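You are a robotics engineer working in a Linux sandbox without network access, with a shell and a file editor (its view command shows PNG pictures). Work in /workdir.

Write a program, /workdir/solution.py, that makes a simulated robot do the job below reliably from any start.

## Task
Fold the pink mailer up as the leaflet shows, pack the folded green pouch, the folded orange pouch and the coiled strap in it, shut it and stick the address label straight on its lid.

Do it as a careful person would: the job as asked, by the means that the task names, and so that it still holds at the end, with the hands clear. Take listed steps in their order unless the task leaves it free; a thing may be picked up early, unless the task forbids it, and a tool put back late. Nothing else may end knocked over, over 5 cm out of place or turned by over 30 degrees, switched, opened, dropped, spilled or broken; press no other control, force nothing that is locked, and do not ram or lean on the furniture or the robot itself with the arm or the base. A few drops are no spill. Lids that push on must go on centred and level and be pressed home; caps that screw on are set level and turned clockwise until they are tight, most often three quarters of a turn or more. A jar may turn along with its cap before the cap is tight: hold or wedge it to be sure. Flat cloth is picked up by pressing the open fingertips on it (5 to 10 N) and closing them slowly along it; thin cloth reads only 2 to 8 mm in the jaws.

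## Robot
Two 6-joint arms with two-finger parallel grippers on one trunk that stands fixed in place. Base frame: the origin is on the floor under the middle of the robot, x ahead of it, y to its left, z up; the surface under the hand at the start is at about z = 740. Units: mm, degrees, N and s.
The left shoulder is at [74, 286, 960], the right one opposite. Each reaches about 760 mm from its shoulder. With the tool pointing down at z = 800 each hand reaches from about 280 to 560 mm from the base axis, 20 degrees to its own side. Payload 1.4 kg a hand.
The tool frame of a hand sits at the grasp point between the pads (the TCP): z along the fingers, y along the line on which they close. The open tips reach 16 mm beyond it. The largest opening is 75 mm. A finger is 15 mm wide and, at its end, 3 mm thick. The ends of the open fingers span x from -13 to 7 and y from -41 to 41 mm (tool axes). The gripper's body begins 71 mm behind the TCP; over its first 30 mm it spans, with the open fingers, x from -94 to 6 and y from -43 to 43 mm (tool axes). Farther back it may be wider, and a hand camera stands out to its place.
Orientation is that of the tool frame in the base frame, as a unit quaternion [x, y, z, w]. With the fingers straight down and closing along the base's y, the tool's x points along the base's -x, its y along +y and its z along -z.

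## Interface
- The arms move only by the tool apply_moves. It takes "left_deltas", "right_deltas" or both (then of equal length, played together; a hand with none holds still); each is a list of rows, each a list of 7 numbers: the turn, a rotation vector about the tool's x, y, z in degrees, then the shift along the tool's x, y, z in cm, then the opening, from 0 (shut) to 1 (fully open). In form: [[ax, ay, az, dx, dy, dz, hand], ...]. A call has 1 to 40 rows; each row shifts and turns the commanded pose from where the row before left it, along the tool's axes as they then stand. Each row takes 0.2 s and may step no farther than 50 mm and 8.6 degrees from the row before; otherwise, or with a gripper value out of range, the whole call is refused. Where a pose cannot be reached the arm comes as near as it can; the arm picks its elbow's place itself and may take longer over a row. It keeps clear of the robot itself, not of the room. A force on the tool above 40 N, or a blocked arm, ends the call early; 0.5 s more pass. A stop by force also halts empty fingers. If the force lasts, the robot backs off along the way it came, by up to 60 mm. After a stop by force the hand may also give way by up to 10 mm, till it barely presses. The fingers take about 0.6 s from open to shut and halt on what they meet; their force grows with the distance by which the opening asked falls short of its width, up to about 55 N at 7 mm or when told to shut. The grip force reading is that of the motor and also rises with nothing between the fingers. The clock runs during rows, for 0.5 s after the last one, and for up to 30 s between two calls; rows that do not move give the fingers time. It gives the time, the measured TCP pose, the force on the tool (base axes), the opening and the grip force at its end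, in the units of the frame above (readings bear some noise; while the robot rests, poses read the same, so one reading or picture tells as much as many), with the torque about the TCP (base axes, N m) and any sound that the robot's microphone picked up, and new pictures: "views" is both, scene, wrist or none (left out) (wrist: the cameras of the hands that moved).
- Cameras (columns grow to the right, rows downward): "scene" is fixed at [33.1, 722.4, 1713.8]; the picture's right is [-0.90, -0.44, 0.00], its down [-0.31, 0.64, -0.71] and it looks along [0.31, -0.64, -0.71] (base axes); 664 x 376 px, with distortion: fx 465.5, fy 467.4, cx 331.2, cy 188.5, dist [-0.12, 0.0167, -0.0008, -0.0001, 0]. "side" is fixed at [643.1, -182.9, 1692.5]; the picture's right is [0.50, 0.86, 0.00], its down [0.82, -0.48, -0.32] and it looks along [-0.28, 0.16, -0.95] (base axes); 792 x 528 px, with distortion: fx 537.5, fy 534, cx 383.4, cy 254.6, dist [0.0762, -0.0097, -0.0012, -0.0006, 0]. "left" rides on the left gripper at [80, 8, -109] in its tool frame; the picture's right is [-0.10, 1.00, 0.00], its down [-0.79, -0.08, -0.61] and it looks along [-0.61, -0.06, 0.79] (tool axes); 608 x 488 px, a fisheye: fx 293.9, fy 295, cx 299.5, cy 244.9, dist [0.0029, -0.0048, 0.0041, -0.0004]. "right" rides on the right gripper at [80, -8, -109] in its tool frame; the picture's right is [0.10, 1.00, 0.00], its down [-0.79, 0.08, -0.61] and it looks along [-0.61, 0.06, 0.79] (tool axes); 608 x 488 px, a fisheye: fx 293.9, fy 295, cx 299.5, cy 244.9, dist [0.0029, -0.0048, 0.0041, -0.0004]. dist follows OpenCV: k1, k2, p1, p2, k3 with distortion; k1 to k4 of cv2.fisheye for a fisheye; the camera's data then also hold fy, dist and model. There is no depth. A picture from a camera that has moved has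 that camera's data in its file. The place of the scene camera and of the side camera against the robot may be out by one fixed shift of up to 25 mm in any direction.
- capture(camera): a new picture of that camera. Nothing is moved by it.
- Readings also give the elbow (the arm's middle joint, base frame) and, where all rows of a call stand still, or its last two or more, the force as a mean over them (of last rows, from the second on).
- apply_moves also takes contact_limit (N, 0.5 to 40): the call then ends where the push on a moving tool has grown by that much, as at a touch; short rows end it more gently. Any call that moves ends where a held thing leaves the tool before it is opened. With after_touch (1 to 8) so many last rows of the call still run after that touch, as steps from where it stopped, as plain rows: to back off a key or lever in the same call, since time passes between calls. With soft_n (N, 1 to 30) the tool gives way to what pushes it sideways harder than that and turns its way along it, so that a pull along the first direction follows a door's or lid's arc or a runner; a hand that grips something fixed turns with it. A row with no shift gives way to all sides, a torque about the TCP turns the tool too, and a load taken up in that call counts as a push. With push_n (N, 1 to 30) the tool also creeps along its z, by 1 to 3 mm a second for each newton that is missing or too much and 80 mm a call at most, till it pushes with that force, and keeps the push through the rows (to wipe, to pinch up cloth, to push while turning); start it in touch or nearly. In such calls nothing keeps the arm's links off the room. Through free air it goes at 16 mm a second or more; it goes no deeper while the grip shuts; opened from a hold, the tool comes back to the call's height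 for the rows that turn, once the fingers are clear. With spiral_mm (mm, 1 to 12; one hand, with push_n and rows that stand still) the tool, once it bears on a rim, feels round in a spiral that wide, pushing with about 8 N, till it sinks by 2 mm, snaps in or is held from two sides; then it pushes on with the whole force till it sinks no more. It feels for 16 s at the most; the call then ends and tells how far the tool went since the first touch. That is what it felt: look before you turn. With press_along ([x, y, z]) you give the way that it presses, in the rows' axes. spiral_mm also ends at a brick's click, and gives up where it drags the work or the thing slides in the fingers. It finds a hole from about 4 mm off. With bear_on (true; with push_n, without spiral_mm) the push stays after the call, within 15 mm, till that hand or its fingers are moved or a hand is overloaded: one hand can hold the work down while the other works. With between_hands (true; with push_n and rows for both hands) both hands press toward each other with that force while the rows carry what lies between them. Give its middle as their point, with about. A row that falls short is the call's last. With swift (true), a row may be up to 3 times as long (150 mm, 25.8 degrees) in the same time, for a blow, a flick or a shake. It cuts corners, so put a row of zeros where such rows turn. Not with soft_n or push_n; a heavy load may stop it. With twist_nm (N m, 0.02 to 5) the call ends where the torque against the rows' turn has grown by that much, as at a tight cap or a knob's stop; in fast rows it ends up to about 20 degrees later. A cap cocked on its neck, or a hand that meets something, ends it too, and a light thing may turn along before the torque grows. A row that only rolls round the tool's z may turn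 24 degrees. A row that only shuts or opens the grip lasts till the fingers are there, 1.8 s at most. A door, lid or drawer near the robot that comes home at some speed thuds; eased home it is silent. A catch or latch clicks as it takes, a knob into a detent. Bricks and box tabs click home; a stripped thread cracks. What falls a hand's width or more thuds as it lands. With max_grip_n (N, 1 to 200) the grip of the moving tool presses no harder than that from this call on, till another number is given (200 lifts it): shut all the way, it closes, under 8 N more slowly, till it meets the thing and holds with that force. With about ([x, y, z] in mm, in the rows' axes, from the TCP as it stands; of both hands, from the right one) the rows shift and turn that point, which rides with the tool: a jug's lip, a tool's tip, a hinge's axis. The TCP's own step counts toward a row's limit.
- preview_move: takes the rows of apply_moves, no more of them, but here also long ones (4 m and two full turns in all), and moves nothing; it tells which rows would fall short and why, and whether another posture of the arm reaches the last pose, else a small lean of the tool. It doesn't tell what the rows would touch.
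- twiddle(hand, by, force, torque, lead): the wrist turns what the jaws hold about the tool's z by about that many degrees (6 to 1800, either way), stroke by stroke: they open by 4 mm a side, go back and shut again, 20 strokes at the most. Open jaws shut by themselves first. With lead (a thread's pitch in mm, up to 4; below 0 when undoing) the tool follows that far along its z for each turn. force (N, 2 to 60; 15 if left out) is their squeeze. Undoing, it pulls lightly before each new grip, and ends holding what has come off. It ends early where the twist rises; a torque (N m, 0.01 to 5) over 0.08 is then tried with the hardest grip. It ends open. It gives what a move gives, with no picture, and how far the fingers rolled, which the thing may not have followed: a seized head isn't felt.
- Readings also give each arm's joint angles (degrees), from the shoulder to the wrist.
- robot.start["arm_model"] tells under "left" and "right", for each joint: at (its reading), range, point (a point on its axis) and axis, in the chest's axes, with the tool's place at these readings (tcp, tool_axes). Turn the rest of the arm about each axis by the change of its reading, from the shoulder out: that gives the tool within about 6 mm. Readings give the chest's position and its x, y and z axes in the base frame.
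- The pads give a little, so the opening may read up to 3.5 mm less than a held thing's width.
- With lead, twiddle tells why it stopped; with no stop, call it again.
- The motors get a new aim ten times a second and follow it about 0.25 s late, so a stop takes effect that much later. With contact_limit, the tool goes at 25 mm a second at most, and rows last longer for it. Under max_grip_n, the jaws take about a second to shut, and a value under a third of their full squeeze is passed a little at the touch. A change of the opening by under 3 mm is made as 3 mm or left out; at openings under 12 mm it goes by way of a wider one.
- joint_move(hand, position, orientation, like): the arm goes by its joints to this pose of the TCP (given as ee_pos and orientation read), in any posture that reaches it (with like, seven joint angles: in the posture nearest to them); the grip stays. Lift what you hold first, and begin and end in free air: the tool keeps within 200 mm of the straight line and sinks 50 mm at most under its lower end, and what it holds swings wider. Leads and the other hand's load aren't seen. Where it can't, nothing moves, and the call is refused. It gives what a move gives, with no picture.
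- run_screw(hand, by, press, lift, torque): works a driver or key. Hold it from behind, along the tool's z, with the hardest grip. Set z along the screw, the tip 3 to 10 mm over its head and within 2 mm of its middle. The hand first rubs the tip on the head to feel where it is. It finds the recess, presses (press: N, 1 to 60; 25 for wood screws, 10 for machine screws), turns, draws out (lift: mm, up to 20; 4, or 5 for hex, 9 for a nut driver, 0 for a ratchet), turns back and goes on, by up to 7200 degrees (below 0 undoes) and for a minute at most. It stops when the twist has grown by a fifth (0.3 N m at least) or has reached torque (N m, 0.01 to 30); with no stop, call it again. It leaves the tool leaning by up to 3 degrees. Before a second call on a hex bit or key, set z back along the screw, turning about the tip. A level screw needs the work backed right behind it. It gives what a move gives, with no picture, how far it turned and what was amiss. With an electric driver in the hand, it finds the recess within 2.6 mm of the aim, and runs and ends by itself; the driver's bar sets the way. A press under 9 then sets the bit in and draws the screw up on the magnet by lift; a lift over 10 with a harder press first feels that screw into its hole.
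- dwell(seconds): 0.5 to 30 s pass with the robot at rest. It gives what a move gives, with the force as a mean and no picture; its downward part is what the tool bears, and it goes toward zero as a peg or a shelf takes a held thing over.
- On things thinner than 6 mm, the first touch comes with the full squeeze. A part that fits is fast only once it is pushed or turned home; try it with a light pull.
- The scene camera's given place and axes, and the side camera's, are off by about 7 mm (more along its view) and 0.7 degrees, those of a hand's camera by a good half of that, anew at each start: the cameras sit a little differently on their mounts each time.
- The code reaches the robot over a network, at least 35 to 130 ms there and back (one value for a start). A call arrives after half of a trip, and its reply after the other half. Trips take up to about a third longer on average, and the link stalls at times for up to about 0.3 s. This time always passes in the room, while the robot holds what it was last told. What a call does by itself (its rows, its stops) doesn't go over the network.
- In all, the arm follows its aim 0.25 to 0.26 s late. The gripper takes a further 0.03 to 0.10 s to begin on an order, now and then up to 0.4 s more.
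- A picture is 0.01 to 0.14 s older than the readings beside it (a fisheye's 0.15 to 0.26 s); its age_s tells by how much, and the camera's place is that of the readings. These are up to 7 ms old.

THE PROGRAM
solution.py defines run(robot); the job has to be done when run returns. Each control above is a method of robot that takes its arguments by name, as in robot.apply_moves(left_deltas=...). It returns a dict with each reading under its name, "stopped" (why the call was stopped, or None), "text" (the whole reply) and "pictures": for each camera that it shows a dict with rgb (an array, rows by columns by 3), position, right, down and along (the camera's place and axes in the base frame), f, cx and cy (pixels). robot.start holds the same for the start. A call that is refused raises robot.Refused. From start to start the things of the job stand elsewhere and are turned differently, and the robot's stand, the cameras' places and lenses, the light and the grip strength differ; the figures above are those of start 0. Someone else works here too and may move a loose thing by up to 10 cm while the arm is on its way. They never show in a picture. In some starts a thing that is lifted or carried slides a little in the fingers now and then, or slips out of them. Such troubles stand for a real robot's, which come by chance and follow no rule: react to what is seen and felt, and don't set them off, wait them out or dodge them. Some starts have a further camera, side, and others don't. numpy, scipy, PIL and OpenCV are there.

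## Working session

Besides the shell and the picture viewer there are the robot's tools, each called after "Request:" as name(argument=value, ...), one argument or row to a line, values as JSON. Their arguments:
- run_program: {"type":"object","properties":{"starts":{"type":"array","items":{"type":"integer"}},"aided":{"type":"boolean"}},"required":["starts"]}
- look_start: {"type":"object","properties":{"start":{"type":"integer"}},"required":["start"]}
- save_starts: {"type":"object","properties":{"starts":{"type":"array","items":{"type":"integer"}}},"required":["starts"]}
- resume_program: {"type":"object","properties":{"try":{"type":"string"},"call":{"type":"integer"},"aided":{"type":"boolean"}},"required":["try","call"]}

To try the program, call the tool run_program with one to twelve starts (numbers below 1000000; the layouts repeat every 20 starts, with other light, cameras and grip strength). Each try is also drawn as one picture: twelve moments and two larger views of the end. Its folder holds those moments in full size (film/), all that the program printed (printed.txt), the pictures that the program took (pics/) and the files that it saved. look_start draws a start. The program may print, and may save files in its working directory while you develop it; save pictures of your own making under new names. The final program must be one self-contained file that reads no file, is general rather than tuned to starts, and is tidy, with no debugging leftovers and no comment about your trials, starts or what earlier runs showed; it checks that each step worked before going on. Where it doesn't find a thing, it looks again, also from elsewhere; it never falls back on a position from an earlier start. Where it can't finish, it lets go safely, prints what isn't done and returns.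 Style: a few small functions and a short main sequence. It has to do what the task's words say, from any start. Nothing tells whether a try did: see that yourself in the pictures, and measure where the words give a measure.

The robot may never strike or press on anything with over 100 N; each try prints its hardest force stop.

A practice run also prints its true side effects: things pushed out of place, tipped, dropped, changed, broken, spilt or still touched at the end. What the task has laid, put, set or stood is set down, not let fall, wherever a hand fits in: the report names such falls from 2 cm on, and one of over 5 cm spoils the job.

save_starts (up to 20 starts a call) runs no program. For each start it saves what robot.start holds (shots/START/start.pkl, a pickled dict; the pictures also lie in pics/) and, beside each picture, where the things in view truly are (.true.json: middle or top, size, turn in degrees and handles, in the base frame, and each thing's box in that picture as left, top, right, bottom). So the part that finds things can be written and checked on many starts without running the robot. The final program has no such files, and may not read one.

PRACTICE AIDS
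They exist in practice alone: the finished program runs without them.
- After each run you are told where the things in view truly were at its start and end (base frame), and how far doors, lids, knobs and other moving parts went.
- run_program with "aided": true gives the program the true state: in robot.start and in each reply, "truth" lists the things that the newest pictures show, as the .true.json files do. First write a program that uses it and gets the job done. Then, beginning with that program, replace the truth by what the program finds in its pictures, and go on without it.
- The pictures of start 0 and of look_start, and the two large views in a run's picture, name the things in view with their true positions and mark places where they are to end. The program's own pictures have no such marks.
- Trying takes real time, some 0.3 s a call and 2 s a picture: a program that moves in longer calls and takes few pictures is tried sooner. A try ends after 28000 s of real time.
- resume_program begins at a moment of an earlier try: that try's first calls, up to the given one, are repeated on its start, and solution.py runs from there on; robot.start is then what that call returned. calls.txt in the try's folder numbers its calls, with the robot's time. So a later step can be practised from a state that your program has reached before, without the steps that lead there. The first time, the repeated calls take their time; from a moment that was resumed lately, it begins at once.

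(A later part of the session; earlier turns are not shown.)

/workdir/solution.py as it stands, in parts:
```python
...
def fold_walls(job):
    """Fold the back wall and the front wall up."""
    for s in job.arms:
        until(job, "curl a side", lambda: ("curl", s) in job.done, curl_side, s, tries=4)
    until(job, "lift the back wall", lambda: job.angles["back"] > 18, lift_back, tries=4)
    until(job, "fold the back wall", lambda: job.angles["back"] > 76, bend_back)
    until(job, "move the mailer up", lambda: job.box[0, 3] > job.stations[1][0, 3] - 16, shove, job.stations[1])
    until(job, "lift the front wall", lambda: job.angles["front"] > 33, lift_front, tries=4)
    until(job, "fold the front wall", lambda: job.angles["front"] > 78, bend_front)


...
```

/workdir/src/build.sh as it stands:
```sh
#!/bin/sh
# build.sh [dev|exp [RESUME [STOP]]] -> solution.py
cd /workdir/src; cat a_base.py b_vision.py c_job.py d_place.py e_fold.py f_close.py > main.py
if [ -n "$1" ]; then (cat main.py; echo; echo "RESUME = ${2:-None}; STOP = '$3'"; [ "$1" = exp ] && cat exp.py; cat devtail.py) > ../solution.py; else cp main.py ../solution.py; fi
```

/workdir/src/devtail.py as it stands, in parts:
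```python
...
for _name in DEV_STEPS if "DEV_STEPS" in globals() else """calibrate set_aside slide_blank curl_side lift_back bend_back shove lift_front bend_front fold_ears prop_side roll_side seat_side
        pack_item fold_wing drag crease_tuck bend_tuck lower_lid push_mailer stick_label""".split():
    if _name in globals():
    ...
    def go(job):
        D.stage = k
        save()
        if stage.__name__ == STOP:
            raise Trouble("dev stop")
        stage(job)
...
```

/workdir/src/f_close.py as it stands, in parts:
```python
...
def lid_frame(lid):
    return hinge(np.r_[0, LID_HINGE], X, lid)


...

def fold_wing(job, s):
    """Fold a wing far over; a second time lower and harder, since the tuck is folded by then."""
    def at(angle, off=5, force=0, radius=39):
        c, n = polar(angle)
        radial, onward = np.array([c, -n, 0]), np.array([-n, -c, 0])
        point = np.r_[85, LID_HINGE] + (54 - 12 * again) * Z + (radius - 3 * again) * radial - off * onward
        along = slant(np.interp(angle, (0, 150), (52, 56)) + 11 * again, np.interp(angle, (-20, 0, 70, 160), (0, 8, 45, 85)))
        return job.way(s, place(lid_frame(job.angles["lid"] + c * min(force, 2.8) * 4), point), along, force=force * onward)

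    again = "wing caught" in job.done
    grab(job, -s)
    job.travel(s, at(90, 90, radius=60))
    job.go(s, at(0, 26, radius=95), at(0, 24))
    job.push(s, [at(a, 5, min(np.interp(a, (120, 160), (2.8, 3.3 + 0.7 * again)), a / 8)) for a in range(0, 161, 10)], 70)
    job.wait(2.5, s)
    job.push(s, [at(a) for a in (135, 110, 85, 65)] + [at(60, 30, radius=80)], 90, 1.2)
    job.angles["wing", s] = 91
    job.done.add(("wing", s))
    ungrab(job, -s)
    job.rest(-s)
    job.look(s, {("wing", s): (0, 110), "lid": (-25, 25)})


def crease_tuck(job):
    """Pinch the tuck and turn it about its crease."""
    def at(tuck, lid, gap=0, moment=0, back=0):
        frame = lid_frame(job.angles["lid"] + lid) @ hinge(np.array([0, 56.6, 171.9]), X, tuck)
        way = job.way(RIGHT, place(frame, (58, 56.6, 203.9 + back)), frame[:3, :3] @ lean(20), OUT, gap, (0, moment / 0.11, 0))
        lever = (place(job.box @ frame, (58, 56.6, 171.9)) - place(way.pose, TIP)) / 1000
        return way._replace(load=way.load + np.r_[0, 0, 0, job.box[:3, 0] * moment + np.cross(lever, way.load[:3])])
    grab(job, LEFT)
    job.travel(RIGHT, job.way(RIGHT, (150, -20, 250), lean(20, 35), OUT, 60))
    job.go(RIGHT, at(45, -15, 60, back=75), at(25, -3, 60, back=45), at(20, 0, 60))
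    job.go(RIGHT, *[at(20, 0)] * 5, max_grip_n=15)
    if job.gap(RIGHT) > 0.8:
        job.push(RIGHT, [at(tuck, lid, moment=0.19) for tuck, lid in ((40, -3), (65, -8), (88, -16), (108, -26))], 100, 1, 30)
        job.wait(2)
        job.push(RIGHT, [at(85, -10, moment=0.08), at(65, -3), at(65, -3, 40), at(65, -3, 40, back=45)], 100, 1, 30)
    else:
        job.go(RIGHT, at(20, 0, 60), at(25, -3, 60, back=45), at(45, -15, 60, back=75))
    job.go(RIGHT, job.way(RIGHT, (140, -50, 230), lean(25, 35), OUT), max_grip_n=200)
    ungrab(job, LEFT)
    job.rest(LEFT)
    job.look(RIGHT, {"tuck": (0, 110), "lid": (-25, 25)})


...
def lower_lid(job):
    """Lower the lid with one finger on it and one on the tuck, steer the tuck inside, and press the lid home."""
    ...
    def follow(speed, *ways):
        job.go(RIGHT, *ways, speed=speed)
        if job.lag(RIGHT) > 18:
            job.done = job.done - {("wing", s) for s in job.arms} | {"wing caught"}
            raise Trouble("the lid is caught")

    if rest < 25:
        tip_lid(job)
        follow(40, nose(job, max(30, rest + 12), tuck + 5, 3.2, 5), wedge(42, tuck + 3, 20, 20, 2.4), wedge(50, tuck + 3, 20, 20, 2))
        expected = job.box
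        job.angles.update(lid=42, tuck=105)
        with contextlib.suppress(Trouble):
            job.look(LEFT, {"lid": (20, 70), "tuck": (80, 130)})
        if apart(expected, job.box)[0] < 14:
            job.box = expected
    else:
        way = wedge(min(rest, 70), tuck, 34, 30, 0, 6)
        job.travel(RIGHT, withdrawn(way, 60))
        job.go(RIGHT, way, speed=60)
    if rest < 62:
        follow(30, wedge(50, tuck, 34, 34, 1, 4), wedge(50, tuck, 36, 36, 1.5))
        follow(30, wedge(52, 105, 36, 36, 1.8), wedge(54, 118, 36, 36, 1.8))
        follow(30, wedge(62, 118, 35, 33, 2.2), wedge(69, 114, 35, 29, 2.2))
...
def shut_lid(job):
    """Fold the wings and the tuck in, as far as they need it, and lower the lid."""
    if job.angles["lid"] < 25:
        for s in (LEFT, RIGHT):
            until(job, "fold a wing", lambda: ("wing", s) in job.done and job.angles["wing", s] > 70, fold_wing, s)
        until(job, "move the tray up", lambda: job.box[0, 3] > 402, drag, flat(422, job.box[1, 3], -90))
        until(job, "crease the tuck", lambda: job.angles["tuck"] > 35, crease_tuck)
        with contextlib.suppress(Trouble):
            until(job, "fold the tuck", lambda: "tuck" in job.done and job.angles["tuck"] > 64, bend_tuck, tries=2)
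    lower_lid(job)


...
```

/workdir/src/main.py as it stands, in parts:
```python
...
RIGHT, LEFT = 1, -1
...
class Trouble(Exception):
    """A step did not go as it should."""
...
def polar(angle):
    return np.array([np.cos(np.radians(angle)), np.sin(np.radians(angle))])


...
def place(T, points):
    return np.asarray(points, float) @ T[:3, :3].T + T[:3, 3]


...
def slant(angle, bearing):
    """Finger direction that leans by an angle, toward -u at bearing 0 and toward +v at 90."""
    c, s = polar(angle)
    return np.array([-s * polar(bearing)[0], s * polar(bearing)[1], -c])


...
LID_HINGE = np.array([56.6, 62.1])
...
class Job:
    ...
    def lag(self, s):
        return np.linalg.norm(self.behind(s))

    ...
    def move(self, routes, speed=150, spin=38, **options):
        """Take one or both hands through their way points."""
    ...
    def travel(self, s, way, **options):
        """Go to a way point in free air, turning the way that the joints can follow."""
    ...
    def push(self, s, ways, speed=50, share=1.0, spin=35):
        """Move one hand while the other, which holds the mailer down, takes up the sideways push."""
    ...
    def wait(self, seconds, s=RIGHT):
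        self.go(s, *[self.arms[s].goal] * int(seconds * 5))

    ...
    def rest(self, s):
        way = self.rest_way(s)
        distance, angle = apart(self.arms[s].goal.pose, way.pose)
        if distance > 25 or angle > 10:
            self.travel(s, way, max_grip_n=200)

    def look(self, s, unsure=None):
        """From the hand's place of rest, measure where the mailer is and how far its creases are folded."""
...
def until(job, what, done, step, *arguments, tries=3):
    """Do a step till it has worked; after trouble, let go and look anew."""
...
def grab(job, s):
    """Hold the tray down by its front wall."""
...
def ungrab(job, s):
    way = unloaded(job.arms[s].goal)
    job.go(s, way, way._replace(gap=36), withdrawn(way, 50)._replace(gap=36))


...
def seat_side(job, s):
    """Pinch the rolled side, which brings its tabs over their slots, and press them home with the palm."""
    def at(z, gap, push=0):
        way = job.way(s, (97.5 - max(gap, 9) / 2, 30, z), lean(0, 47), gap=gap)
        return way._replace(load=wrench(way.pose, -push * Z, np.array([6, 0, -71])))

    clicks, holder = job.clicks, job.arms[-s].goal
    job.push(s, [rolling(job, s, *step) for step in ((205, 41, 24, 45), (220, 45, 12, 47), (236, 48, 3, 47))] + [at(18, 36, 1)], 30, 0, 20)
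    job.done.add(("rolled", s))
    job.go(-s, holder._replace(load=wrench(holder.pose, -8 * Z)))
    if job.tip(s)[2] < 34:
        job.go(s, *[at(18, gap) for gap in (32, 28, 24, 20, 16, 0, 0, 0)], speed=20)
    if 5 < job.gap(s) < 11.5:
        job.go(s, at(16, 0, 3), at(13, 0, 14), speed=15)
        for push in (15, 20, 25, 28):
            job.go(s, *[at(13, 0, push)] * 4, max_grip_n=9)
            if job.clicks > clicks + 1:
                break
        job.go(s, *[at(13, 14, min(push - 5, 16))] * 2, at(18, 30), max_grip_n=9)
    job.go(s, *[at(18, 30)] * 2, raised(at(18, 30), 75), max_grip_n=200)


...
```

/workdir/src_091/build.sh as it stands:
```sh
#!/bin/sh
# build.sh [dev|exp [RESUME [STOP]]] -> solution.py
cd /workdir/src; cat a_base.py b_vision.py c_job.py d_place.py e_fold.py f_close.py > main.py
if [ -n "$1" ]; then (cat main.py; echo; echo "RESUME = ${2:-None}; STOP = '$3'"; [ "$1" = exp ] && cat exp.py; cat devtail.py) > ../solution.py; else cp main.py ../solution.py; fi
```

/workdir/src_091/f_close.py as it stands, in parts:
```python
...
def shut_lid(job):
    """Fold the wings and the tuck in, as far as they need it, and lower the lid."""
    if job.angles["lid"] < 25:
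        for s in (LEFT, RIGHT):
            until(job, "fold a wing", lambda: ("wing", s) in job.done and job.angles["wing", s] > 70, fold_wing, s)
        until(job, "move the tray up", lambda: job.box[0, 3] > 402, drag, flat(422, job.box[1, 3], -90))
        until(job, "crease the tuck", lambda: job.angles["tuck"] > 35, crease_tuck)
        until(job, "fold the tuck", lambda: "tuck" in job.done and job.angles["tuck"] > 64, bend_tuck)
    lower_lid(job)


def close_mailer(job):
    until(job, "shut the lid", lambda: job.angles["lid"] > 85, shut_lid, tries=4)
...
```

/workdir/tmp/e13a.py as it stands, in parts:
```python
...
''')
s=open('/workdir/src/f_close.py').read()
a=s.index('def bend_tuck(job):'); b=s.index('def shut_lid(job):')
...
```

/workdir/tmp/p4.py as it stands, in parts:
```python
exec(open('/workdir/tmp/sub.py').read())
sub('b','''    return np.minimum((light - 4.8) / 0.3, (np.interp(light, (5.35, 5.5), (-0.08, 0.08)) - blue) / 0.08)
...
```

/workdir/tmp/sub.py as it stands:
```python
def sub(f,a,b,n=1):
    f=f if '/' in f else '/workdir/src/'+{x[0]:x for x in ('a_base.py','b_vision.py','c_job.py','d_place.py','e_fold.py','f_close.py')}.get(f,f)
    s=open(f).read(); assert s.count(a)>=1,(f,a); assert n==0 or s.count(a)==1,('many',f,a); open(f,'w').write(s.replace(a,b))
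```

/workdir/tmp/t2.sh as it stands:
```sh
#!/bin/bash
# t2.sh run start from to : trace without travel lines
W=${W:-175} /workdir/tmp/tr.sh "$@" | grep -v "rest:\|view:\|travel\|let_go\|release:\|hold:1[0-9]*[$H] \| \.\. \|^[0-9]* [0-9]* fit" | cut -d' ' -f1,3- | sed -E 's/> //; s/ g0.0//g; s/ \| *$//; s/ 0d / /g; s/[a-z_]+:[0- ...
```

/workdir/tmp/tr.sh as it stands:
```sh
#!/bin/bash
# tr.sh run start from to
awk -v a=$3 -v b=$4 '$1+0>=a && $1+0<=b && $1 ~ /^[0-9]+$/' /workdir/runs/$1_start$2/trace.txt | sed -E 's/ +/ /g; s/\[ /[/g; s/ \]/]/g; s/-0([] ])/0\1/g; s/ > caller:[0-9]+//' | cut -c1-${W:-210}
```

```bash
cd /workdir; cat > tmp/p5.py <<'E'
exec(open('/workdir/tmp/sub.py').read())
sub('e','''        job.go(s, *[at(13, 14, min(push - 5, 16))] * 2, at(18, 30), max_grip_n=9)
''','''        push = min(push - 5, 18)
        job.go(s, at(13, 0, push), *[at(13, 14, push)] * 3, at(18, 30), max_grip_n=9)
''')
s=open('/workdir/src/f_close.py').read()
a=s.index("def fold_wing("); b=s.index("def crease_tuck(")
s=s[:a]+'''def wing_way(job, s, angle, off, radius=39, force=0, height=54, bearing=None):
    """Shut fingertips this far from a wing's crease and off its outer face."""
    c, n = polar(angle)
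    radial, onward = np.array([c, -n, 0]), np.array([-n, -c, 0])
    point = np.r_[85, LID_HINGE] + height * Z + radius * radial - off * onward
    along = slant(np.interp(angle, (0, 150), (52, 56)), bearing or np.interp(angle, (-20, 0, 70, 160), (0, 8, 45, 85)))
    return job.way(s, place(lid_frame(job.angles["lid"] + c * min(force, 2.8) * 4), point), along, force=force * onward)


def fold_wing(job, s):
    """Fold a wing far over, then ease it outward, so that the tuck can be bent down past it."""
    def at(*arguments, **options):
        return wing_way(job, s, *arguments, **options)

    grab(job, -s)
    job.travel(s, at(90, 90, 60))
    job.go(s, at(0, 26, 95), at(0, 24))
    job.push(s, [at(a, 5, force=min(np.interp(a, (120, 165), (2.8, 3.5)), a / 8)) for a in np.linspace(0, 165, 17)], 70)
    if job.lag(s) > 30:
        raise Trouble("the wing is stuck")
    job.wait(2.5, s)
    job.push(s, [at(a, 5, bearing=85) for a in (135, 110)] + [at(90, 8, bearing=75), at(90, 8, 72, bearing=85)], 90, 1.2)
    job.go(s, at(90, -25, 72, bearing=88), at(90, -25, bearing=88))
    job.go(s, at(90, 3, bearing=88), speed=40)
    job.go(s, at(90, -8, bearing=88), at(90, -8, 80, bearing=80), at(60, 30, 85))
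    job.angles["wing", s] = 80
    job.done.add(("wing", s))
    ungrab(job, -s)
    job.rest(-s)
    job.look(s, {("wing", s): (0, 110), "lid": (-25, 25)})


def close_wings(job):
    """Ease both wings inward at once, so that they clear the side walls."""
    def both(*offs):
        return {s: [wing_way(job, s, 90, off, 38, height=76, bearing=15) for off in offs] for s in job.arms}

    for s, (way,) in both(65).items():
        job.travel(s, way)
    job.move(both(25))
    job.move(both(-4, -4, -4), 30)
    job.move(both(65))
    job.angles.update({("wing", s): 94 for s in job.arms})
    job.rest(LEFT)
    job.look(RIGHT, {"lid": (job.angles["lid"] - 15, job.angles["lid"] + 15)})


'''+s[b:]
open('/workdir/src/f_close.py','w').write(s)
sub('f','''            job.done = job.done - {("wing", s) for s in job.arms} | {"wing caught"}
''','')
sub('f','''job.angles["wing", s] > 70, fold_wing''','''job.angles["wing", s] > 50, fold_wing''')
sub('f','''        with contextlib.suppress(Trouble):
            until(job, "fold the tuck", lambda: "tuck" in job.done and job.angles["tuck"] > 64, bend_tuck, tries=2)
    lower_lid(job)
''','''        until(job, "fold the tuck", lambda: "tuck" in job.done and job.angles["tuck"] > 64, bend_tuck)
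    if job.angles["lid"] < 58:
        close_wings(job)
    lower_lid(job)
''')
sub('devtail.py','bend_tuck lower_lid','bend_tuck close_wings lower_lid')
E
python tmp/p5.py; sh src/build.sh dev; cat tmp/dr.sh
```

```text
#!/bin/bash
# dr.sh S... : dry runs, two at a time, condensed
cd /workdir; (cd src; cat a_base.py b_vision.py c_job.py d_place.py e_fold.py f_close.py > main.py)
echo "$@" | tr ' ' '\n' | xargs -P2 -I{} sh -c "timeout 500 python tmp/dry.py {} $OPT > tmp/dry_{}.txt 2>&1"
for S in "$@"; do echo "== $S"; grep -v '^== ' tmp/dry_$S.txt | grep -Ev '^    [^ ]+ n=[0-9]+ [lr]:bar=(2[0-9]|[34][0-9]),[0-9]+$' | cut -c1-150 | head -${N:-30}; done
```

Request:
resume_program(
  try="092_start38",
  call=484,
  aided=true,
)

```text
start 38: the program ran to its end; ended at 1032 s after 136 calls; force stops 1, the hardest at 53 N; side effects: none; picture: runs/094_start38/film.png
truly, at the start (base frame, mm): pink mailer middle [214.0, 204.0, 741.0], turned -100.0 degrees; folded green pouch middle [400.0, -127.0, 749.0], turned 40.0 degrees; pink mailer inside top [218.0, 203.0, 743.0], turned -100.0 degrees; folded orange pouch middle [253.0, -200.0, 749.0], turned 75.0 degrees; coiled strap middle [281.0, -27.0, 749.0], turned 30.0 degrees; address label middle [400.0, 443.0, 815.0], turned -69.0 degrees; pink mailer right back ear middle [278.0, 74.0, 741.0], turned to 0.0 degrees (shut 90.0, open 0.0); pink mailer left back ear middle [319.0, 305.0, 741.0], turned to 0.0 degrees (shut 90.0, open 0.0); label feeder middle [440.0, 458.0, 777.0], turned -69.0 degrees; pink mailer right inner wall middle [181.0, 13.0, 741.0], turned to 0.0 degrees (shut 90.0, open 0.0); pink mailer right wall top middle [187.0, 46.0, 741.0], turned to 0.0 degrees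 (shut 90.0, open 0.0); pink mailer left lid wing middle [403.0, 279.0, 741.0], turned to 0.0 degrees (shut 90.0, open 0.0); pink mailer right outer wall middle [192.0, 80.0, 741.0], turned to -0.0 degrees (shut 90.0, open 0.0); pink mailer right lid wing middle [366.0, 69.0, 741.0], turned to 0.0 degrees (shut 90.0, open 0.0); pink mailer left wall top middle [242.0, 362.0, 741.0], turned to 0.0 degrees (shut 90.0, open 0.0); pink mailer left inner wall middle [248.0, 395.0, 741.0], turned to 0.0 degrees (shut 90.0, open 0.0)
truly, at the end (base frame, mm): pink mailer middle [405.0, 8.0, 741.0], turned -96.0 degrees; folded green pouch middle [416.0, 26.0, 752.0], turned 85.0 degrees; pink mailer inside top [409.0, 8.0, 743.0], turned -96.0 degrees; folded orange pouch middle [415.0, 30.0, 770.0], turned 83.0 degrees; address label middle [395.0, -16.0, 802.0], turned -94.0 degrees; pink mailer right wall top middle [396.0, -84.0, 803.0], turned to 88.5 degrees (shut 90.0, open 0.0); pink mailer left wall top middle [414.0, 100.0, 803.0], turned to 85.0 degrees (shut 90.0, open 0.0); pink mailer left front ear middle [382.0, 103.0, 771.0], turned to 89.5 degrees (shut 90.0, open 0.0); pink mailer right outer wall middle [396.0, -88.0, 772.0], turned to 89.5 degrees (shut 90.0, open 0.0); pink mailer right lid wing middle [398.0, -74.0, 778.0], turned to 94.7 degrees (shut 90.0, open 0.0); pink mailer left outer wall middle [414.0, 104.0, 772.0], turned to 89.6 degrees (shut 90.0, open 0.0); pink mailer right inner wall middle [397.0, -81.0, 773.0], turned to 90.8 degrees (shut 90.0, open 0.0); pink mailer left lid wing middle [414.0, 89.0, 778.0], turned to 97.5 degrees (shut 90.0, open 0.0); pink mailer right front ear middle [365.0, -81.0, 771.0], turned to 89.5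 degrees (shut 90.0, open 0.0); pink mailer left inner wall middle [414.0, 96.0, 773.0], turned to 94.3 degrees (shut 90.0, open 0.0); pink mailer right back ear middle [427.0, -87.0, 770.0], turned to 89.5 degrees (shut 90.0, open 0.0)
truly, parts that move: pink mailer right back ear turns from 90 (shut) to 0 (open) degrees: 0 at the start, 0 to 90 on the way, 89.5 at the end; pink mailer left back ear turns from 90 (shut) to 0 (open) degrees: 0 at the start, 0 to 98.4 on the way, 89.5 at the end; pink mailer right inner wall turns from 90 (shut) to 0 (open) degrees: 0 at the start, 0 to 105.4 on the way, 90.8 at the end; pink mailer right wall top turns from 90 (shut) to 0 (open) degrees: 0 at the start, 0 to 98.5 on the way, 88.5 at the end; pink mailer left lid wing turns from 90 (shut) to 0 (open) degrees: 0 at the start, 0 to 172 on the way, 97.5 at the end; pink mailer right outer wall turns from 90 (shut) to 0 (open) degrees: -0 at the start, -0 to 90.4 on the way, 89.5 at the end; pink mailer right lid wing turns from 90 (shut) to 0 (open) degrees: 0 at the start, 0 to 167.3 on the way, 94.7 at the end; pink mailer left wall top turns from 90 (shut) to 0 (open) degrees: 0 at the start, -1 to 85.2 on the way, 85 at the end
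The mailer is folded, packed, shut and labelled.
```

```bash
cd /workdir; ls runs | tail -3; W=170 bash tmp/t2.sh 094 38 484 590 | grep -v "grab\|crease_tuck\|wait" | head -60
```

```text
092_start38
093_start37
094_start38
484 FOLD_WING -1
490 fold_wing:1786 | l [-125 79 111] e[-1 -2 -5] 1d F[-1 4 0] | Lbe=90
491 fold_wing:1787 | r [56 -59 42] e[0 -3 0] 1d F[1 3 14] g2.4 | l [-45 62 131] e[4 10 14] 4d F[-1 -2 1] | Lwing=172 lid=-7 box=(403, 7, -96, 0)
493 fold_wing:1791 | r [57 -56 42] e[1 0 0] 1d F[2 -1 15] g2.4 | l [-93 -13 115] e[0 2 -2] F[0 -1 -1] | Lwing=98 Linn=94
494 fold_wing:1792 | l [-61 16 115] e[-1 -1 -1] F[-1 -1 0] | lid=-1
495 fold_wing:1793 | l [-86 18 114] e[2 0 -2] F[1 2 0] | Lwing=80
496 fold_wing:1794 | l [-153 -2 116] e[0 0 0] F[1 -2 0]
501 look (413,-6,-96) err(12,11,-1) Lwing=80
501 FOLD_WING 1
507 fold_wing:1786 | r [124 81 116] e[0 0 0] F[0 4 -1] | box=(405, 8, -94, 0)
508 fold_wing:1787 | r [45 61 131] e[-4 9 13] 3d F[2 -3 0] | l [-61 -58 41] e[-5 -1 -1] 1d F[-2 2 16] g2.4 | Rwing=167 lid=-8 box=(406, 9, -94, 0)
510 fold_wing:1791 | r [95 -14 115] e[2 0 -2] F[-1 1 -1] | l [-60 -55 42] e[-4 1 0] 1d F[-2 1 16] g2.4 | Rwing=95
511 fold_wing:1792 | r [60 16 117] e[0 -2 0] F[2 -1 0] | lid=-1
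512 fold_wing:1793 | r [85 17 115] e[-3 -1 -1] F[-1 1 0] | Rwing=76
513 fold_wing:1794 | r [152 -2 116] e[-2 -1 -1] F[-1 -2 -2]
518 look (416,-5,-96) err(13,11,-2) lid=-2 Rwing=80[76]
518 CREASE_TUCK
535 look (421,-7,-96) err(15,13,-3) tuck=59 Lwing=83[80]
535 BEND_TUCK
541 bend_tuck:1862 | r [35 37 208] e[0 1 4] F[1 0 2]
542 bend_tuck:1863 | r [37 46 142] e[2 0 0] 1d F[-1 -2 6] | l [-61 -57 41] e[-5 0 -1] 1d F[-2 2 16] g2.7 | tuck=149 lid=-5
543 bend_tuck:1866 | r [38 46 136] e[3 -1 -5] 1d F[0 -1 3] | l [-61 -57 40] e[-5 -1 -2] 1d F[-2 2 16] g2.7 | tuck=154
545 bend_tuck:1872 | r [35 27 201] e[0 -2 0] F[1 0 -1] | l [-60 -55 41] e[-4 1 -1] 1d F[0 -1 15] g2.7 | tuck=88 lid=-3
546 bend_tuck:1873 | r [138 -40 215] e[-2 0 0] F[-1 1 2]
551 look (425,-6,-96) err(13,13,-2) tuck=83[88]
551 CLOSE_WINGS
554 close_wings:1809 | r [110 22 143] e[0 0 3] 1d F[1 0 0] | l [-111 23 137] e[-1 1 -3] F[-2 4 -1]
555 close_wings:1810 | r [83 21 140] e[2 -1 0] F[0 -1 1] | l [-82 23 137] e[-1 1 -3] F[-1 1 0] | Lwing=100 Rwing=95
556 close_wings:1811 | r [149 21 135] e[-1 -1 -5] F[0 -2 0] | l [-149 22 139] e[1 0 -1] F[0 -1 1] | Lwing=98
560 look (423,-5,-96) err(13,11,-2) tuck=76[88] Rwing=94 Lwing=96
560 LOWER_LID
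562 tip_lid:1884 | r [11 64 199] e[1 0 0] F[4 -2 0] g29.4
563 tip_lid:1885 | r [12 20 160] e[2 0 -7] 1d F[2 -3 1] g29.7 | tuck=109 lid=10 back=91
564 follow:1908 | r [8 -22 124] e[-2 5 3] 1d F[-1 2 4] g32.9 | tuck=102 lid=43 box=(411, 9, -94, 0)
566 look (421,-8,-95) err(17,11,-1) lid=47[43] tuck=102
567 follow:1908 | r [9 -22 119] e[-1 6 6] 2d F[1 0 3] g58.6 | tuck=92 lid=39
568 follow:1908 | r [9 -24 98] e[-1 -3 -2] 1d F[-1 1 1] g41.9 | tuck=116 lid=54 box=(412, 9, -95, 0)
569 .. follow:1908 ['stopped in row 3 (right hand): the held thing left the tool; the commanded pose is now the measured one']
569 follow:1908 | r [7 -26 90] e[-3 3 9] 1d F[0 0 1] g38.9 | lid=60 box=(416, 10, -95, 0)
570 follow:1908 | r [8 -29 85] e[-2 1 3] 1d F[1 -2 4] g38.9 | l [-171 -42 188] e[0 0 -2] 1d F[0 0 -1] g75.1 | tuck=114 lid=64
571 follow:1908 | r [9 -34 73] e[-1 1 -1] 1d F[0 0 2] g36.2 | tuck=111 lid=76 box=(415, 9, -95, 0)
572 follow:1908 | r [11 -44 77] e[1 1 -4] 1d F[1 -1 2] g50.2 | tuck=99 lid=78 front=89 box=(406, 7, -95, 0)
573 follow:1908 | r [11 -45 65] e[1 3 -2] 1d F[-1 0 4] g50.2 | lid=90 tuck=89
574 lower_lid:1933 | r [12 -46 62] e[2 2 -4] 1d F[-1 0 15] g50.2 | lid=91 tuck=88
576 lower_lid:1935 | r [11 -50 133] e[1 -2 -6] 1d F[-2 3 -1] g50.2
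581 look (414,-8,-97) err(14,10,-2) lid=90 tuck=90 Ltop=90[85] Lwing=96
581 STICK_LABEL
586 find label 0.78 (426,431,-70) err(21,20,-1)
588 take_label:2033 | l [-416 -89 84] e[-1 -1 2] F[0 -1 4] g24.3
589 take_label:2034 | l [-424 -67 77] e[1 0 2] F[0 -1 1] g24.3
590 take_label:2035 | l [-425 -65 80] e[0 2 5] 1d F[1 0 1] g0.3
```

```bash
cd /workdir; cat > tmp/p6.py <<'E'
exec(open('/workdir/tmp/sub.py').read())
sub('f','''    job.angles.update({("wing", s): 94 for s in job.arms})
    job.rest(LEFT)
    job.look(RIGHT, {"lid": (job.angles["lid"] - 15, job.angles["lid"] + 15)})
''','''    for s in job.arms:
        job.angles["wing", s] = 94
        job.rest(s)
''')
E
python tmp/p6.py; sh src/build.sh dev; python -c "import ast;ast.parse(open('solution.py').read())"
```

```text
(no output)
```

Request:
run_program(
  starts=[44,45,47,49,50,54,59,40,48,51,55,57],
  aided=true,
)

```text
start 44: the program ran to its end; ended at 1061 s after 624 calls; force stops 0; side effects: none; picture: runs/095_start44/film.png
truly, at the start (base frame, mm): pink mailer middle [447.0, 63.0, 741.0], turned -76.0 degrees; folded green pouch middle [686.0, -60.0, 749.0], turned 18.0 degrees; pink mailer inside top [451.0, 64.0, 743.0], turned -76.0 degrees; folded orange pouch middle [635.0, -327.0, 749.0], turned 23.0 degrees; coiled strap middle [368.0, -268.0, 749.0], turned -122.0 degrees; address label middle [580.0, 397.0, 815.0], turned -115.0 degrees; pink mailer right front ear middle [393.0, -71.0, 741.0], turned to -0.0 degrees (shut 90.0, open 0.0); pink mailer right inner wall middle [495.0, -124.0, 741.0], turned to 0.0 degrees (shut 90.0, open 0.0); pink mailer right wall top middle [487.0, -92.0, 741.0], turned to 0.0 degrees (shut 90.0, open 0.0); pink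 mailer right outer wall middle [479.0, -59.0, 741.0], turned to -0.0 degrees (shut 90.0, open 0.0); pink mailer front wall middle [363.0, 42.0, 741.0], turned to 0.0 degrees (shut 90.0, open 0.0); pink mailer right back ear middle [559.0, -29.0, 741.0], turned to 0.0 degrees (shut 90.0, open 0.0); pink mailer left inner wall middle [399.0, 251.0, 741.0], turned to 0.0 degrees (shut 90.0, open 0.0); pink mailer back wall middle [532.0, 85.0, 741.0], turned to -0.0 degrees (shut 90.0, open 0.0); label feeder middle [619.0, 379.0, 777.0], turned -115.0 degrees; pink mailer left wall top middle [408.0, 219.0, 741.0], turned to 0.0 degrees (shut 90.0, open 0.0)
truly, at the end (base frame, mm): pink mailer middle [447.0, 5.0, 741.0], turned -106.0 degrees; folded green pouch middle [463.0, 20.0, 752.0], turned 74.0 degrees; pink mailer inside top [451.0, 4.0, 743.0], turned -106.0 degrees; folded orange pouch middle [459.0, 22.0, 770.0], turned 75.0 degrees; coiled strap middle [441.0, -52.0, 752.0], turned 26.0 degrees; address label middle [445.0, -18.0, 802.0], turned -106.0 degrees; pink mailer right wall top middle [421.0, -84.0, 803.0], turned to 88.3 degrees (shut 90.0, open 0.0); pink mailer left wall top middle [472.0, 94.0, 803.0], turned to 85.4 degrees (shut 90.0, open 0.0); pink mailer left front ear middle [442.0, 103.0, 771.0], turned to 89.5 degrees (shut 90.0, open 0.0); pink mailer right outer wall middle [420.0, -87.0, 772.0], turned to 89.5 degrees (shut 90.0, open 0.0); pink mailer right back ear middle [451.0, -92.0, 770.0], turned to 89.5 degrees (shut 90.0, open 0.0); pink mailer right lid wing middle [424.0, -76.0, 778.0], turned to 91.7 degrees (shut 90.0, open 0.0); pink mailer right inner wall middle [422.0, -80.0, 773.0], turned to 91.0 degrees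 (shut 90.0, open 0.0); pink mailer left outer wall middle [473.0, 98.0, 772.0], turned to 89.6 degrees (shut 90.0, open 0.0); pink mailer left lid wing middle [470.0, 83.0, 778.0], turned to 97.6 degrees (shut 90.0, open 0.0); pink mailer right front ear middle [391.0, -75.0, 771.0], turned to 89.5 degrees (shut 90.0, open 0.0)
truly, parts that move: pink mailer right front ear turns from 90 (shut) to 0 (open) degrees: -0 at the start, -32 to 151.2 on the way, 89.5 at the end; pink mailer right inner wall turns from 90 (shut) to 0 (open) degrees: 0 at the start, 0 to 105.8 on the way, 91 at the end; pink mailer right wall top turns from 90 (shut) to 0 (open) degrees: 0 at the start, 0 to 98.6 on the way, 88.3 at the end; pink mailer right outer wall turns from 90 (shut) to 0 (open) degrees: -0 at the start, -0.1 to 90.4 on the way, 89.5 at the end; pink mailer front wall turns from 90 (shut) to 0 (open) degrees: 0 at the start, 0 to 147.9 on the way, 89.2 at the end; pink mailer right back ear turns from 90 (shut) to 0 (open) degrees: 0 at the start, -35.1 to 148.5 on the way, 89.5 at the end; pink mailer left inner wall turns from 90 (shut) to 0 (open) degrees: 0 at the start, 0 to 108.9 on the way, 93.9 at the end; pink mailer back wall turns from 90 (shut) to 0 (open) degrees: -0 at the start, -0 to 150 on the way, 91.2 at the end
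The mailer is folded, packed, shut and labelled.

start 45: the program ran to its end; ended at 1022 s after 627 calls; force stops 0; side effects: none; picture: runs/095_start45/film.png
truly, at the start (base frame, mm): pink mailer middle [429.0, -98.0, 741.0], turned 22.0 degrees; folded green pouch middle [445.0, -383.0, 749.0], turned -138.0 degrees; pink mailer inside top [428.0, -94.0, 743.0], turned 22.0 degrees; folded orange pouch middle [319.0, -340.0, 749.0], turned 15.0 degrees; coiled strap middle [621.0, -200.0, 749.0], turned 158.0 degrees; address label middle [398.0, 289.0, 815.0], turned -101.0 degrees; pink mailer left lid wing middle [266.0, 23.0, 741.0], turned to 0.0 degrees (shut 90.0, open 0.0); pink mailer left front ear middle [352.0, -221.0, 741.0], turned to -0.0 degrees (shut 90.0, open 0.0); pink mailer left back ear middle [289.0, -62.0, 741.0], turned to 0.0 degrees (shut 90.0, open 0.0); pink mailer lid middle [365.0, 62.0, 741.0], turned to -0.0 degrees (shut 90.0, open 0.0); pink mailer left wall top middle [281.0, -157.0, 741.0], turned to 0.0 degrees (shut 90.0, open 0.0); pink mailer left outer wall middle [312.0, -145.0, 741.0], turned to -0.0 degrees (shut 90.0, open 0.0); pink mailer left inner wall middle [250.0, -170.0, 741.0], turned to 0.0 degrees (shut 90.0, open 0.0); pink mailer back wall middle [397.0, -17.0, 741.0], turned to -0.0 degrees (shut 90.0, open 0.0); pink mailer tuck flap middle [335.0, 138.0, 741.0], turned to -0.0 degrees (shut 90.0, open 0.0); pink mailer front wall middle [462.0, -178.0, 741.0], turned to 0.0 degrees (shut 90.0, open 0.0)
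truly, at the end (base frame, mm): pink mailer middle [354.0, 26.0, 741.0], turned -138.0 degrees; pink mailer inside top [357.0, 23.0, 743.0], turned -138.0 degrees; address label middle [350.0, -4.0, 844.0], turned -138.0 degrees; pink mailer tuck flap middle [324.0, 60.0, 856.0], turned to 87.2 degrees (shut 90.0, open 0.0); pink mailer right lid wing middle [292.0, -27.0, 823.0], turned to 97.5 degrees (shut 90.0, open 0.0); pink mailer left lid wing middle [416.0, 82.0, 823.0], turned to 93.1 degrees (shut 90.0, open 0.0); pink mailer right wall top middle [285.0, -35.0, 803.0], turned to 85.4 degrees (shut 90.0, open 0.0); pink mailer left wall top middle [423.0, 88.0, 803.0], turned to 85.4 degrees (shut 90.0, open 0.0); pink mailer lid middle [364.0, 16.0, 839.0], turned to 47.1 degrees (shut 90.0, open 0.0); pink mailer front wall middle [316.0, 69.0, 772.0], turned to 89.3 degrees (shut 90.0, open 0.0); label feeder middle [440.0, 281.0, 777.0], turned -101.0 degrees; pink mailer right outer wall middle [282.0, -37.0, 772.0], turned to 89.6 degrees (shut 90.0, open 0.0); pink mailer right inner wall middle [288.0, -33.0, 773.0], turned to 93.9 degrees (shut 90.0, open 0.0); pink mailer left outer wall middle [426.0, 90.0, 772.0], turned to 89.6 degrees (shut 90.0, open 0.0); pink mailer back wall middle [391.0, -15.0, 772.0], turned to 91.0 degrees (shut 90.0, open 0.0)
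truly, parts that move: pink mailer left lid wing turns from 90 (shut) to 0 (open) degrees: 0 at the start, 0 to 164.9 on the way, 93.1 at the end; pink mailer left front ear turns from 90 (shut) to 0 (open) degrees: -0 at the start, -30.5 to 152.2 on the way, 89.5 at the end; pink mailer left back ear turns from 90 (shut) to 0 (open) degrees: 0 at the start, -29.1 to 150.9 on the way, 89.5 at the end; pink mailer lid turns from 90 (shut) to 0 (open) degrees: -0 at the start, -16.2 to 91.2 on the way, 47.1 at the end; pink mailer left wall top turns from 90 (shut) to 0 (open) degrees: 0 at the start, -0.5 to 98.4 on the way, 85.4 at the end; pink mailer left outer wall turns from 90 (shut) to 0 (open) degrees: -0 at the start, -0.1 to 90.4 on the way, 89.6 at the end; pink mailer left inner wall turns from 90 (shut) to 0 (open) degrees: 0 at the start, 0 to 110.4 on the way, 93.9 at the end; pink mailer back wall turns from 90 (shut) to 0 (open) degrees: -0 at the start, -0 to 148.5 on the way, 91 at the end
Stopped: the label does not lie straight on the lid. Not done: label mailer.

start 47: the program ran to its end; ended at 1076 s after 635 calls; force stops 0; side effects: none; picture: runs/095_start47/film.png
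truly, at the start (base frame, mm): pink mailer middle [373.0, 73.0, 741.0], turned -71.0 degrees; folded green pouch middle [603.0, -192.0, 749.0], turned 157.0 degrees; pink mailer inside top [377.0, 74.0, 743.0], turned -71.0 degrees; folded orange pouch middle [429.0, -267.0, 749.0], turned 166.0 degrees; coiled strap middle [681.0, -70.0, 749.0], turned 79.0 degrees; address label middle [565.0, 396.0, 815.0], turned -108.0 degrees; pink mailer left outer wall middle [333.0, 193.0, 741.0], turned to -0.0 degrees (shut 90.0, open 0.0); pink mailer left wall top middle [322.0, 225.0, 741.0], turned to 0.0 degrees (shut 90.0, open 0.0); pink mailer left back ear middle [417.0, 211.0, 741.0], turned to 0.0 degrees (shut 90.0, open 0.0); pink mailer left inner wall middle [311.0, 256.0, 741.0], turned to 0.0 degrees (shut 90.0, open 0.0); pink mailer left front ear middle [254.0, 157.0, 741.0], turned to -0.0 degrees (shut 90.0, open 0.0); pink mailer back wall middle [456.0, 101.0, 741.0], turned to -0.0 degrees (shut 90.0, open 0.0); pink mailer left lid wing middle [503.0, 229.0, 741.0], turned to 0.0 degrees (shut 90.0, open 0.0); pink mailer front wall middle [291.0, 45.0, 741.0], turned to 0.0 degrees (shut 90.0, open 0.0); pink mailer lid middle [536.0, 128.0, 741.0], turned to -0.0 degrees (shut 90.0, open 0.0); pink mailer right back ear middle [492.0, -11.0, 741.0], turned to 0.0 degrees (shut 90.0, open 0.0)
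truly, at the end (base frame, mm): pink mailer middle [414.0, -4.0, 741.0], turned -98.0 degrees; folded green pouch middle [428.0, 19.0, 752.0], turned -99.0 degrees; pink mailer inside top [418.0, -5.0, 743.0], turned -98.0 degrees; folded orange pouch middle [423.0, 20.0, 770.0], turned -96.0 degrees; coiled strap middle [418.0, -59.0, 752.0], turned -156.0 degrees; address label middle [411.0, -23.0, 802.0], turned -98.0 degrees; pink mailer right wall top middle [401.0, -96.0, 803.0], turned to 83.8 degrees (shut 90.0, open 0.0); pink mailer left wall top middle [427.0, 88.0, 803.0], turned to 89.4 degrees (shut 90.0, open 0.0); pink mailer right outer wall middle [401.0, -99.0, 772.0], turned to 89.6 degrees (shut 90.0, open 0.0); pink mailer right lid wing middle [403.0, -86.0, 778.0], turned to 94.0 degrees (shut 90.0, open 0.0); pink mailer right inner wall middle [402.0, -92.0, 773.0], turned to 95.4 degrees (shut 90.0, open 0.0); pink mailer left front ear middle [396.0, 92.0, 771.0], turned to 89.5 degrees (shut 90.0, open 0.0); pink mailer right front ear middle [370.0, -91.0, 771.0], turned to 89.5 degrees (shut 90.0, open 0.0); pink mailer right back ear middle [432.0, -100.0, 770.0], turned to 89.5 degrees (shut 90.0, open 0.0); pink mailer left outer wall middle [428.0, 91.0, 772.0], turned to 89.5 degrees (shut 90.0, open 0.0); pink mailer left lid wing middle [427.0, 77.0, 778.0], turned to 96.0 degrees (shut 90.0, open 0.0)
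truly, parts that move: pink mailer left outer wall turns from 90 (shut) to 0 (open) degrees: -0 at the start, -0.1 to 90.4 on the way, 89.5 at the end; pink mailer left wall top turns from 90 (shut) to 0 (open) degrees: 0 at the start, -0.1 to 98.8 on the way, 89.4 at the end; pink mailer left back ear turns from 90 (shut) to 0 (open) degrees: 0 at the start, -37.2 to 152.8 on the way, 89.5 at the end; pink mailer left inner wall turns from 90 (shut) to 0 (open) degrees: 0 at the start, 0 to 108.3 on the way, 89.9 at the end; pink mailer left front ear turns from 90 (shut) to 0 (open) degrees: -0 at the start, -31.9 to 157.5 on the way, 89.5 at the end; pink mailer back wall turns from 90 (shut) to 0 (open) degrees: -0 at the start, -0 to 150.4 on the way, 91.1 at the end; pink mailer left lid wing turns from 90 (shut) to 0 (open) degrees: 0 at the start, 0 to 169.9 on the way, 96 at the end; pink mailer front wall turns from 90 (shut) to 0 (open) degrees: 0 at the start, 0 to 147.9 on the way, 89.3 at the end
The mailer is folded, packed, shut and labelled.

start 49: the program ran to its end; ended at 1075 s after 653 calls; force stops 0; side effects: none; picture: runs/095_start49/film.png
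truly, at the start (base frame, mm): pink mailer middle [310.0, 214.0, 741.0], turned -94.0 degrees; folded green pouch middle [414.0, -67.0, 749.0], turned -103.0 degrees; pink mailer inside top [314.0, 214.0, 743.0], turned -94.0 degrees; folded orange pouch middle [514.0, -87.0, 749.0], turned 99.0 degrees; coiled strap middle [216.0, -46.0, 749.0], turned -65.0 degrees; address label middle [409.0, 485.0, 815.0], turned -86.0 degrees; pink mailer left front ear middle [233.0, 338.0, 741.0], turned to -0.0 degrees (shut 90.0, open 0.0); pink mailer left outer wall middle [320.0, 340.0, 741.0], turned to -0.0 degrees (shut 90.0, open 0.0); pink mailer front wall middle [224.0, 221.0, 741.0], turned to 0.0 degrees (shut 90.0, open 0.0); pink mailer left wall top middle [322.0, 374.0, 741.0], turned to 0.0 degrees (shut 90.0, open 0.0); pink mailer left back ear middle [404.0, 325.0, 741.0], turned to 0.0 degrees (shut 90.0, open 0.0); pink mailer left inner wall middle [325.0, 407.0, 741.0], turned to 0.0 degrees (shut 90.0, open 0.0); pink mailer back wall middle [397.0, 208.0, 741.0], turned to -0.0 degrees (shut 90.0, open 0.0); pink mailer right front ear middle [216.0, 103.0, 741.0], turned to -0.0 degrees (shut 90.0, open 0.0); pink mailer right outer wall middle [301.0, 88.0, 741.0], turned to -0.0 degrees (shut 90.0, open 0.0); pink mailer left lid wing middle [491.0, 308.0, 741.0], turned to 0.0 degrees (shut 90.0, open 0.0)
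truly, at the end (base frame, mm): pink mailer middle [407.0, -4.0, 741.0], turned -94.0 degrees; address label middle [405.0, -26.0, 802.0], turned -95.0 degrees; pink mailer right wall top middle [400.0, -96.0, 803.0], turned to 84.9 degrees (shut 90.0, open 0.0); pink mailer left wall top middle [414.0, 89.0, 803.0], turned to 85.1 degrees (shut 90.0, open 0.0); pink mailer right outer wall middle [400.0, -99.0, 772.0], turned to 89.6 degrees (shut 90.0, open 0.0); pink mailer right lid wing middle [401.0, -85.0, 778.0], turned to 97.6 degrees (shut 90.0, open 0.0); pink mailer left outer wall middle [414.0, 92.0, 772.0], turned to 89.6 degrees (shut 90.0, open 0.0); pink mailer left inner wall middle [413.0, 85.0, 773.0], turned to 94.2 degrees (shut 90.0, open 0.0); pink mailer lid middle [407.0, -4.0, 800.0], turned to 91.2 degrees (shut 90.0, open 0.0); pink mailer front wall middle [350.0, 1.0, 772.0], turned to 89.3 degrees (shut 90.0, open 0.0); pink mailer tuck flap middle [353.0, 0.0, 771.0], turned to 88.4 degrees (shut 90.0, open 0.0); pink mailer back wall middle [463.0, -8.0, 772.0], turned to 91.1 degrees (shut 90.0, open 0.0); label feeder middle [452.0, 488.0, 777.0], turned -86.0 degrees; mailer leaflet middle [730.0, 153.0, 873.0], turned -80.0 degrees
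truly, parts that move: pink mailer left front ear turns from 90 (shut) to 0 (open) degrees: -0 at the start, -27.8 to 154.1 on the way, 89.5 at the end; pink mailer left outer wall turns from 90 (shut) to 0 (open) degrees: -0 at the start, -0.1 to 90.4 on the way, 89.6 at the end; pink mailer front wall turns from 90 (shut) to 0 (open) degrees: 0 at the start, 0 to 146.4 on the way, 89.3 at the end; pink mailer left wall top turns from 90 (shut) to 0 (open) degrees: 0 at the start, 0 to 98 on the way, 85.1 at the end; pink mailer left back ear turns from 90 (shut) to 0 (open) degrees: 0 at the start, -46.4 to 153.3 on the way, 89.5 at the end; pink mailer left inner wall turns from 90 (shut) to 0 (open) degrees: 0 at the start, 0 to 111.4 on the way, 94.2 at the end; pink mailer back wall turns from 90 (shut) to 0 (open) degrees: -0 at the start, -0 to 152.7 on the way, 91.1 at the end; pink mailer right front ear turns from 90 (shut) to 0 (open) degrees: -0 at the start, -27.8 to 156.4 on the way, 89.5 at the end
shut the lid: the lid is caught
The mailer is folded, packed, shut and labelled.

start 50: the program ran to its end; ended at 1060 s after 637 calls; force stops 1, the hardest at 40 N; side effects: none; picture: runs/095_start50/film.png
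truly, at the start (base frame, mm): pink mailer middle [313.0, 71.0, 741.0], turned -98.0 degrees; folded green pouch middle [635.0, -221.0, 749.0], turned 103.0 degrees; pink mailer inside top [317.0, 70.0, 743.0], turned -98.0 degrees; folded orange pouch middle [494.0, -282.0, 749.0], turned -168.0 degrees; coiled strap middle [522.0, -165.0, 749.0], turned -100.0 degrees; address label middle [445.0, 348.0, 815.0], turned -122.0 degrees; pink mailer left outer wall middle [331.0, 196.0, 741.0], turned to -0.0 degrees (shut 90.0, open 0.0); pink mailer front wall middle [227.0, 83.0, 741.0], turned to 0.0 degrees (shut 90.0, open 0.0); pink mailer back wall middle [399.0, 58.0, 741.0], turned to -0.0 degrees (shut 90.0, open 0.0); pink mailer left front ear middle [245.0, 199.0, 741.0], turned to -0.0 degrees (shut 90.0, open 0.0); pink mailer left back ear middle [414.0, 175.0, 741.0], turned to 0.0 degrees (shut 90.0, open 0.0); pink mailer left wall top middle [336.0, 229.0, 741.0], turned to 0.0 degrees (shut 90.0, open 0.0); pink mailer left inner wall middle [340.0, 262.0, 741.0], turned to 0.0 degrees (shut 90.0, open 0.0); pink mailer right outer wall middle [295.0, -55.0, 741.0], turned to -0.0 degrees (shut 90.0, open 0.0); pink mailer right front ear middle [211.0, -33.0, 741.0], turned to -0.0 degrees (shut 90.0, open 0.0); pink mailer lid middle [483.0, 46.0, 741.0], turned to -0.0 degrees (shut 90.0, open 0.0)
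truly, at the end (base frame, mm): pink mailer middle [460.0, -46.0, 741.0], turned -108.0 degrees; folded green pouch middle [477.0, -29.0, 752.0], turned -107.0 degrees; pink mailer inside top [464.0, -47.0, 743.0], turned -108.0 degrees; folded orange pouch middle [472.0, -24.0, 770.0], turned -106.0 degrees; coiled strap middle [455.0, -97.0, 752.0], turned 51.0 degrees; address label middle [454.0, -68.0, 802.0], turned -110.0 degrees; pink mailer right wall top middle [430.0, -134.0, 803.0], turned to 82.2 degrees (shut 90.0, open 0.0); pink mailer left wall top middle [489.0, 42.0, 803.0], turned to 84.1 degrees (shut 90.0, open 0.0); pink mailer right outer wall middle [429.0, -137.0, 772.0], turned to 89.6 degrees (shut 90.0, open 0.0); pink mailer right lid wing middle [434.0, -124.0, 778.0], turned to 95.6 degrees (shut 90.0, open 0.0); pink mailer left outer wall middle [490.0, 45.0, 772.0], turned to 89.6 degrees (shut 90.0, open 0.0); pink mailer left lid wing middle [486.0, 32.0, 778.0], turned to 95.3 degrees (shut 90.0, open 0.0); pink mailer left inner wall middle [488.0, 39.0, 773.0], turned to 95.1 degrees (shut 90.0, open 0.0); pink mailer lid middle [460.0, -46.0, 800.0], turned to 91.2 degrees (shut 90.0, open 0.0); pink mailer front wall middle [406.0, -28.0, 772.0], turned to 89.3 degrees (shut 90.0, open 0.0); pink mailer tuck flap middle [409.0, -29.0, 771.0], turned to 88.3 degrees (shut 90.0, open 0.0)
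truly, parts that move: pink mailer left outer wall turns from 90 (shut) to 0 (open) degrees: -0 at the start, -0.1 to 90.4 on the way, 89.6 at the end; pink mailer front wall turns from 90 (shut) to 0 (open) degrees: 0 at the start, 0 to 146.5 on the way, 89.3 at the end; pink mailer back wall turns from 90 (shut) to 0 (open) degrees: -0 at the start, -0 to 149.2 on the way, 91.2 at the end; pink mailer left front ear turns from 90 (shut) to 0 (open) degrees: -0 at the start, -27.9 to 153.7 on the way, 89.5 at the end; pink mailer left back ear turns from 90 (shut) to 0 (open) degrees: 0 at the start, -31.9 to 149.4 on the way, 89.5 at the end; pink mailer left wall top turns from 90 (shut) to 0 (open) degrees: 0 at the start, 0 to 98.4 on the way, 84.1 at the end; pink mailer left inner wall turns from 90 (shut) to 0 (open) degrees: 0 at the start, 0 to 109.8 on the way, 95.1 at the end; pink mailer right outer wall turns from 90 (shut) to 0 (open) degrees: -0 at the start, -0.1 to 90.4 on the way, 89.6 at the end
roll a side over: stopped in row 4 (left hand): the force on the tool passed its limit at 40 N (the readings are from after the stop); the commanded pose is now the measured one
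The mailer is folded, packed, shut and labelled.

start 54: the program ran to its end; ended at 1057 s after 626 calls; force stops 0; side effects: none; picture: runs/095_start54/film.png
truly, at the start (base frame, mm): pink mailer middle [431.0, 176.0, 741.0], turned -72.0 degrees; folded green pouch middle [508.0, -114.0, 749.0], turned 164.0 degrees; pink mailer inside top [435.0, 177.0, 743.0], turned -72.0 degrees; folded orange pouch middle [662.0, -55.0, 749.0], turned 115.0 degrees; coiled strap middle [311.0, -196.0, 749.0], turned 137.0 degrees; address label middle [676.0, 428.0, 815.0], turned -87.0 degrees; pink mailer left front ear middle [313.0, 262.0, 741.0], turned to -0.0 degrees (shut 90.0, open 0.0); pink mailer left outer wall middle [392.0, 297.0, 741.0], turned to -0.0 degrees (shut 90.0, open 0.0); pink mailer front wall middle [348.0, 150.0, 741.0], turned to 0.0 degrees (shut 90.0, open 0.0); pink mailer left wall top middle [382.0, 329.0, 741.0], turned to 0.0 degrees (shut 90.0, open 0.0); pink mailer left inner wall middle [372.0, 361.0, 741.0], turned to 0.0 degrees (shut 90.0, open 0.0); pink mailer left back ear middle [477.0, 314.0, 741.0], turned to 0.0 degrees (shut 90.0, open 0.0); pink mailer back wall middle [514.0, 203.0, 741.0], turned to -0.0 degrees (shut 90.0, open 0.0); pink mailer right front ear middle [385.0, 38.0, 741.0], turned to -0.0 degrees (shut 90.0, open 0.0); pink mailer right outer wall middle [469.0, 56.0, 741.0], turned to -0.0 degrees (shut 90.0, open 0.0); pink mailer left lid wing middle [563.0, 331.0, 741.0], turned to 0.0 degrees (shut 90.0, open 0.0)
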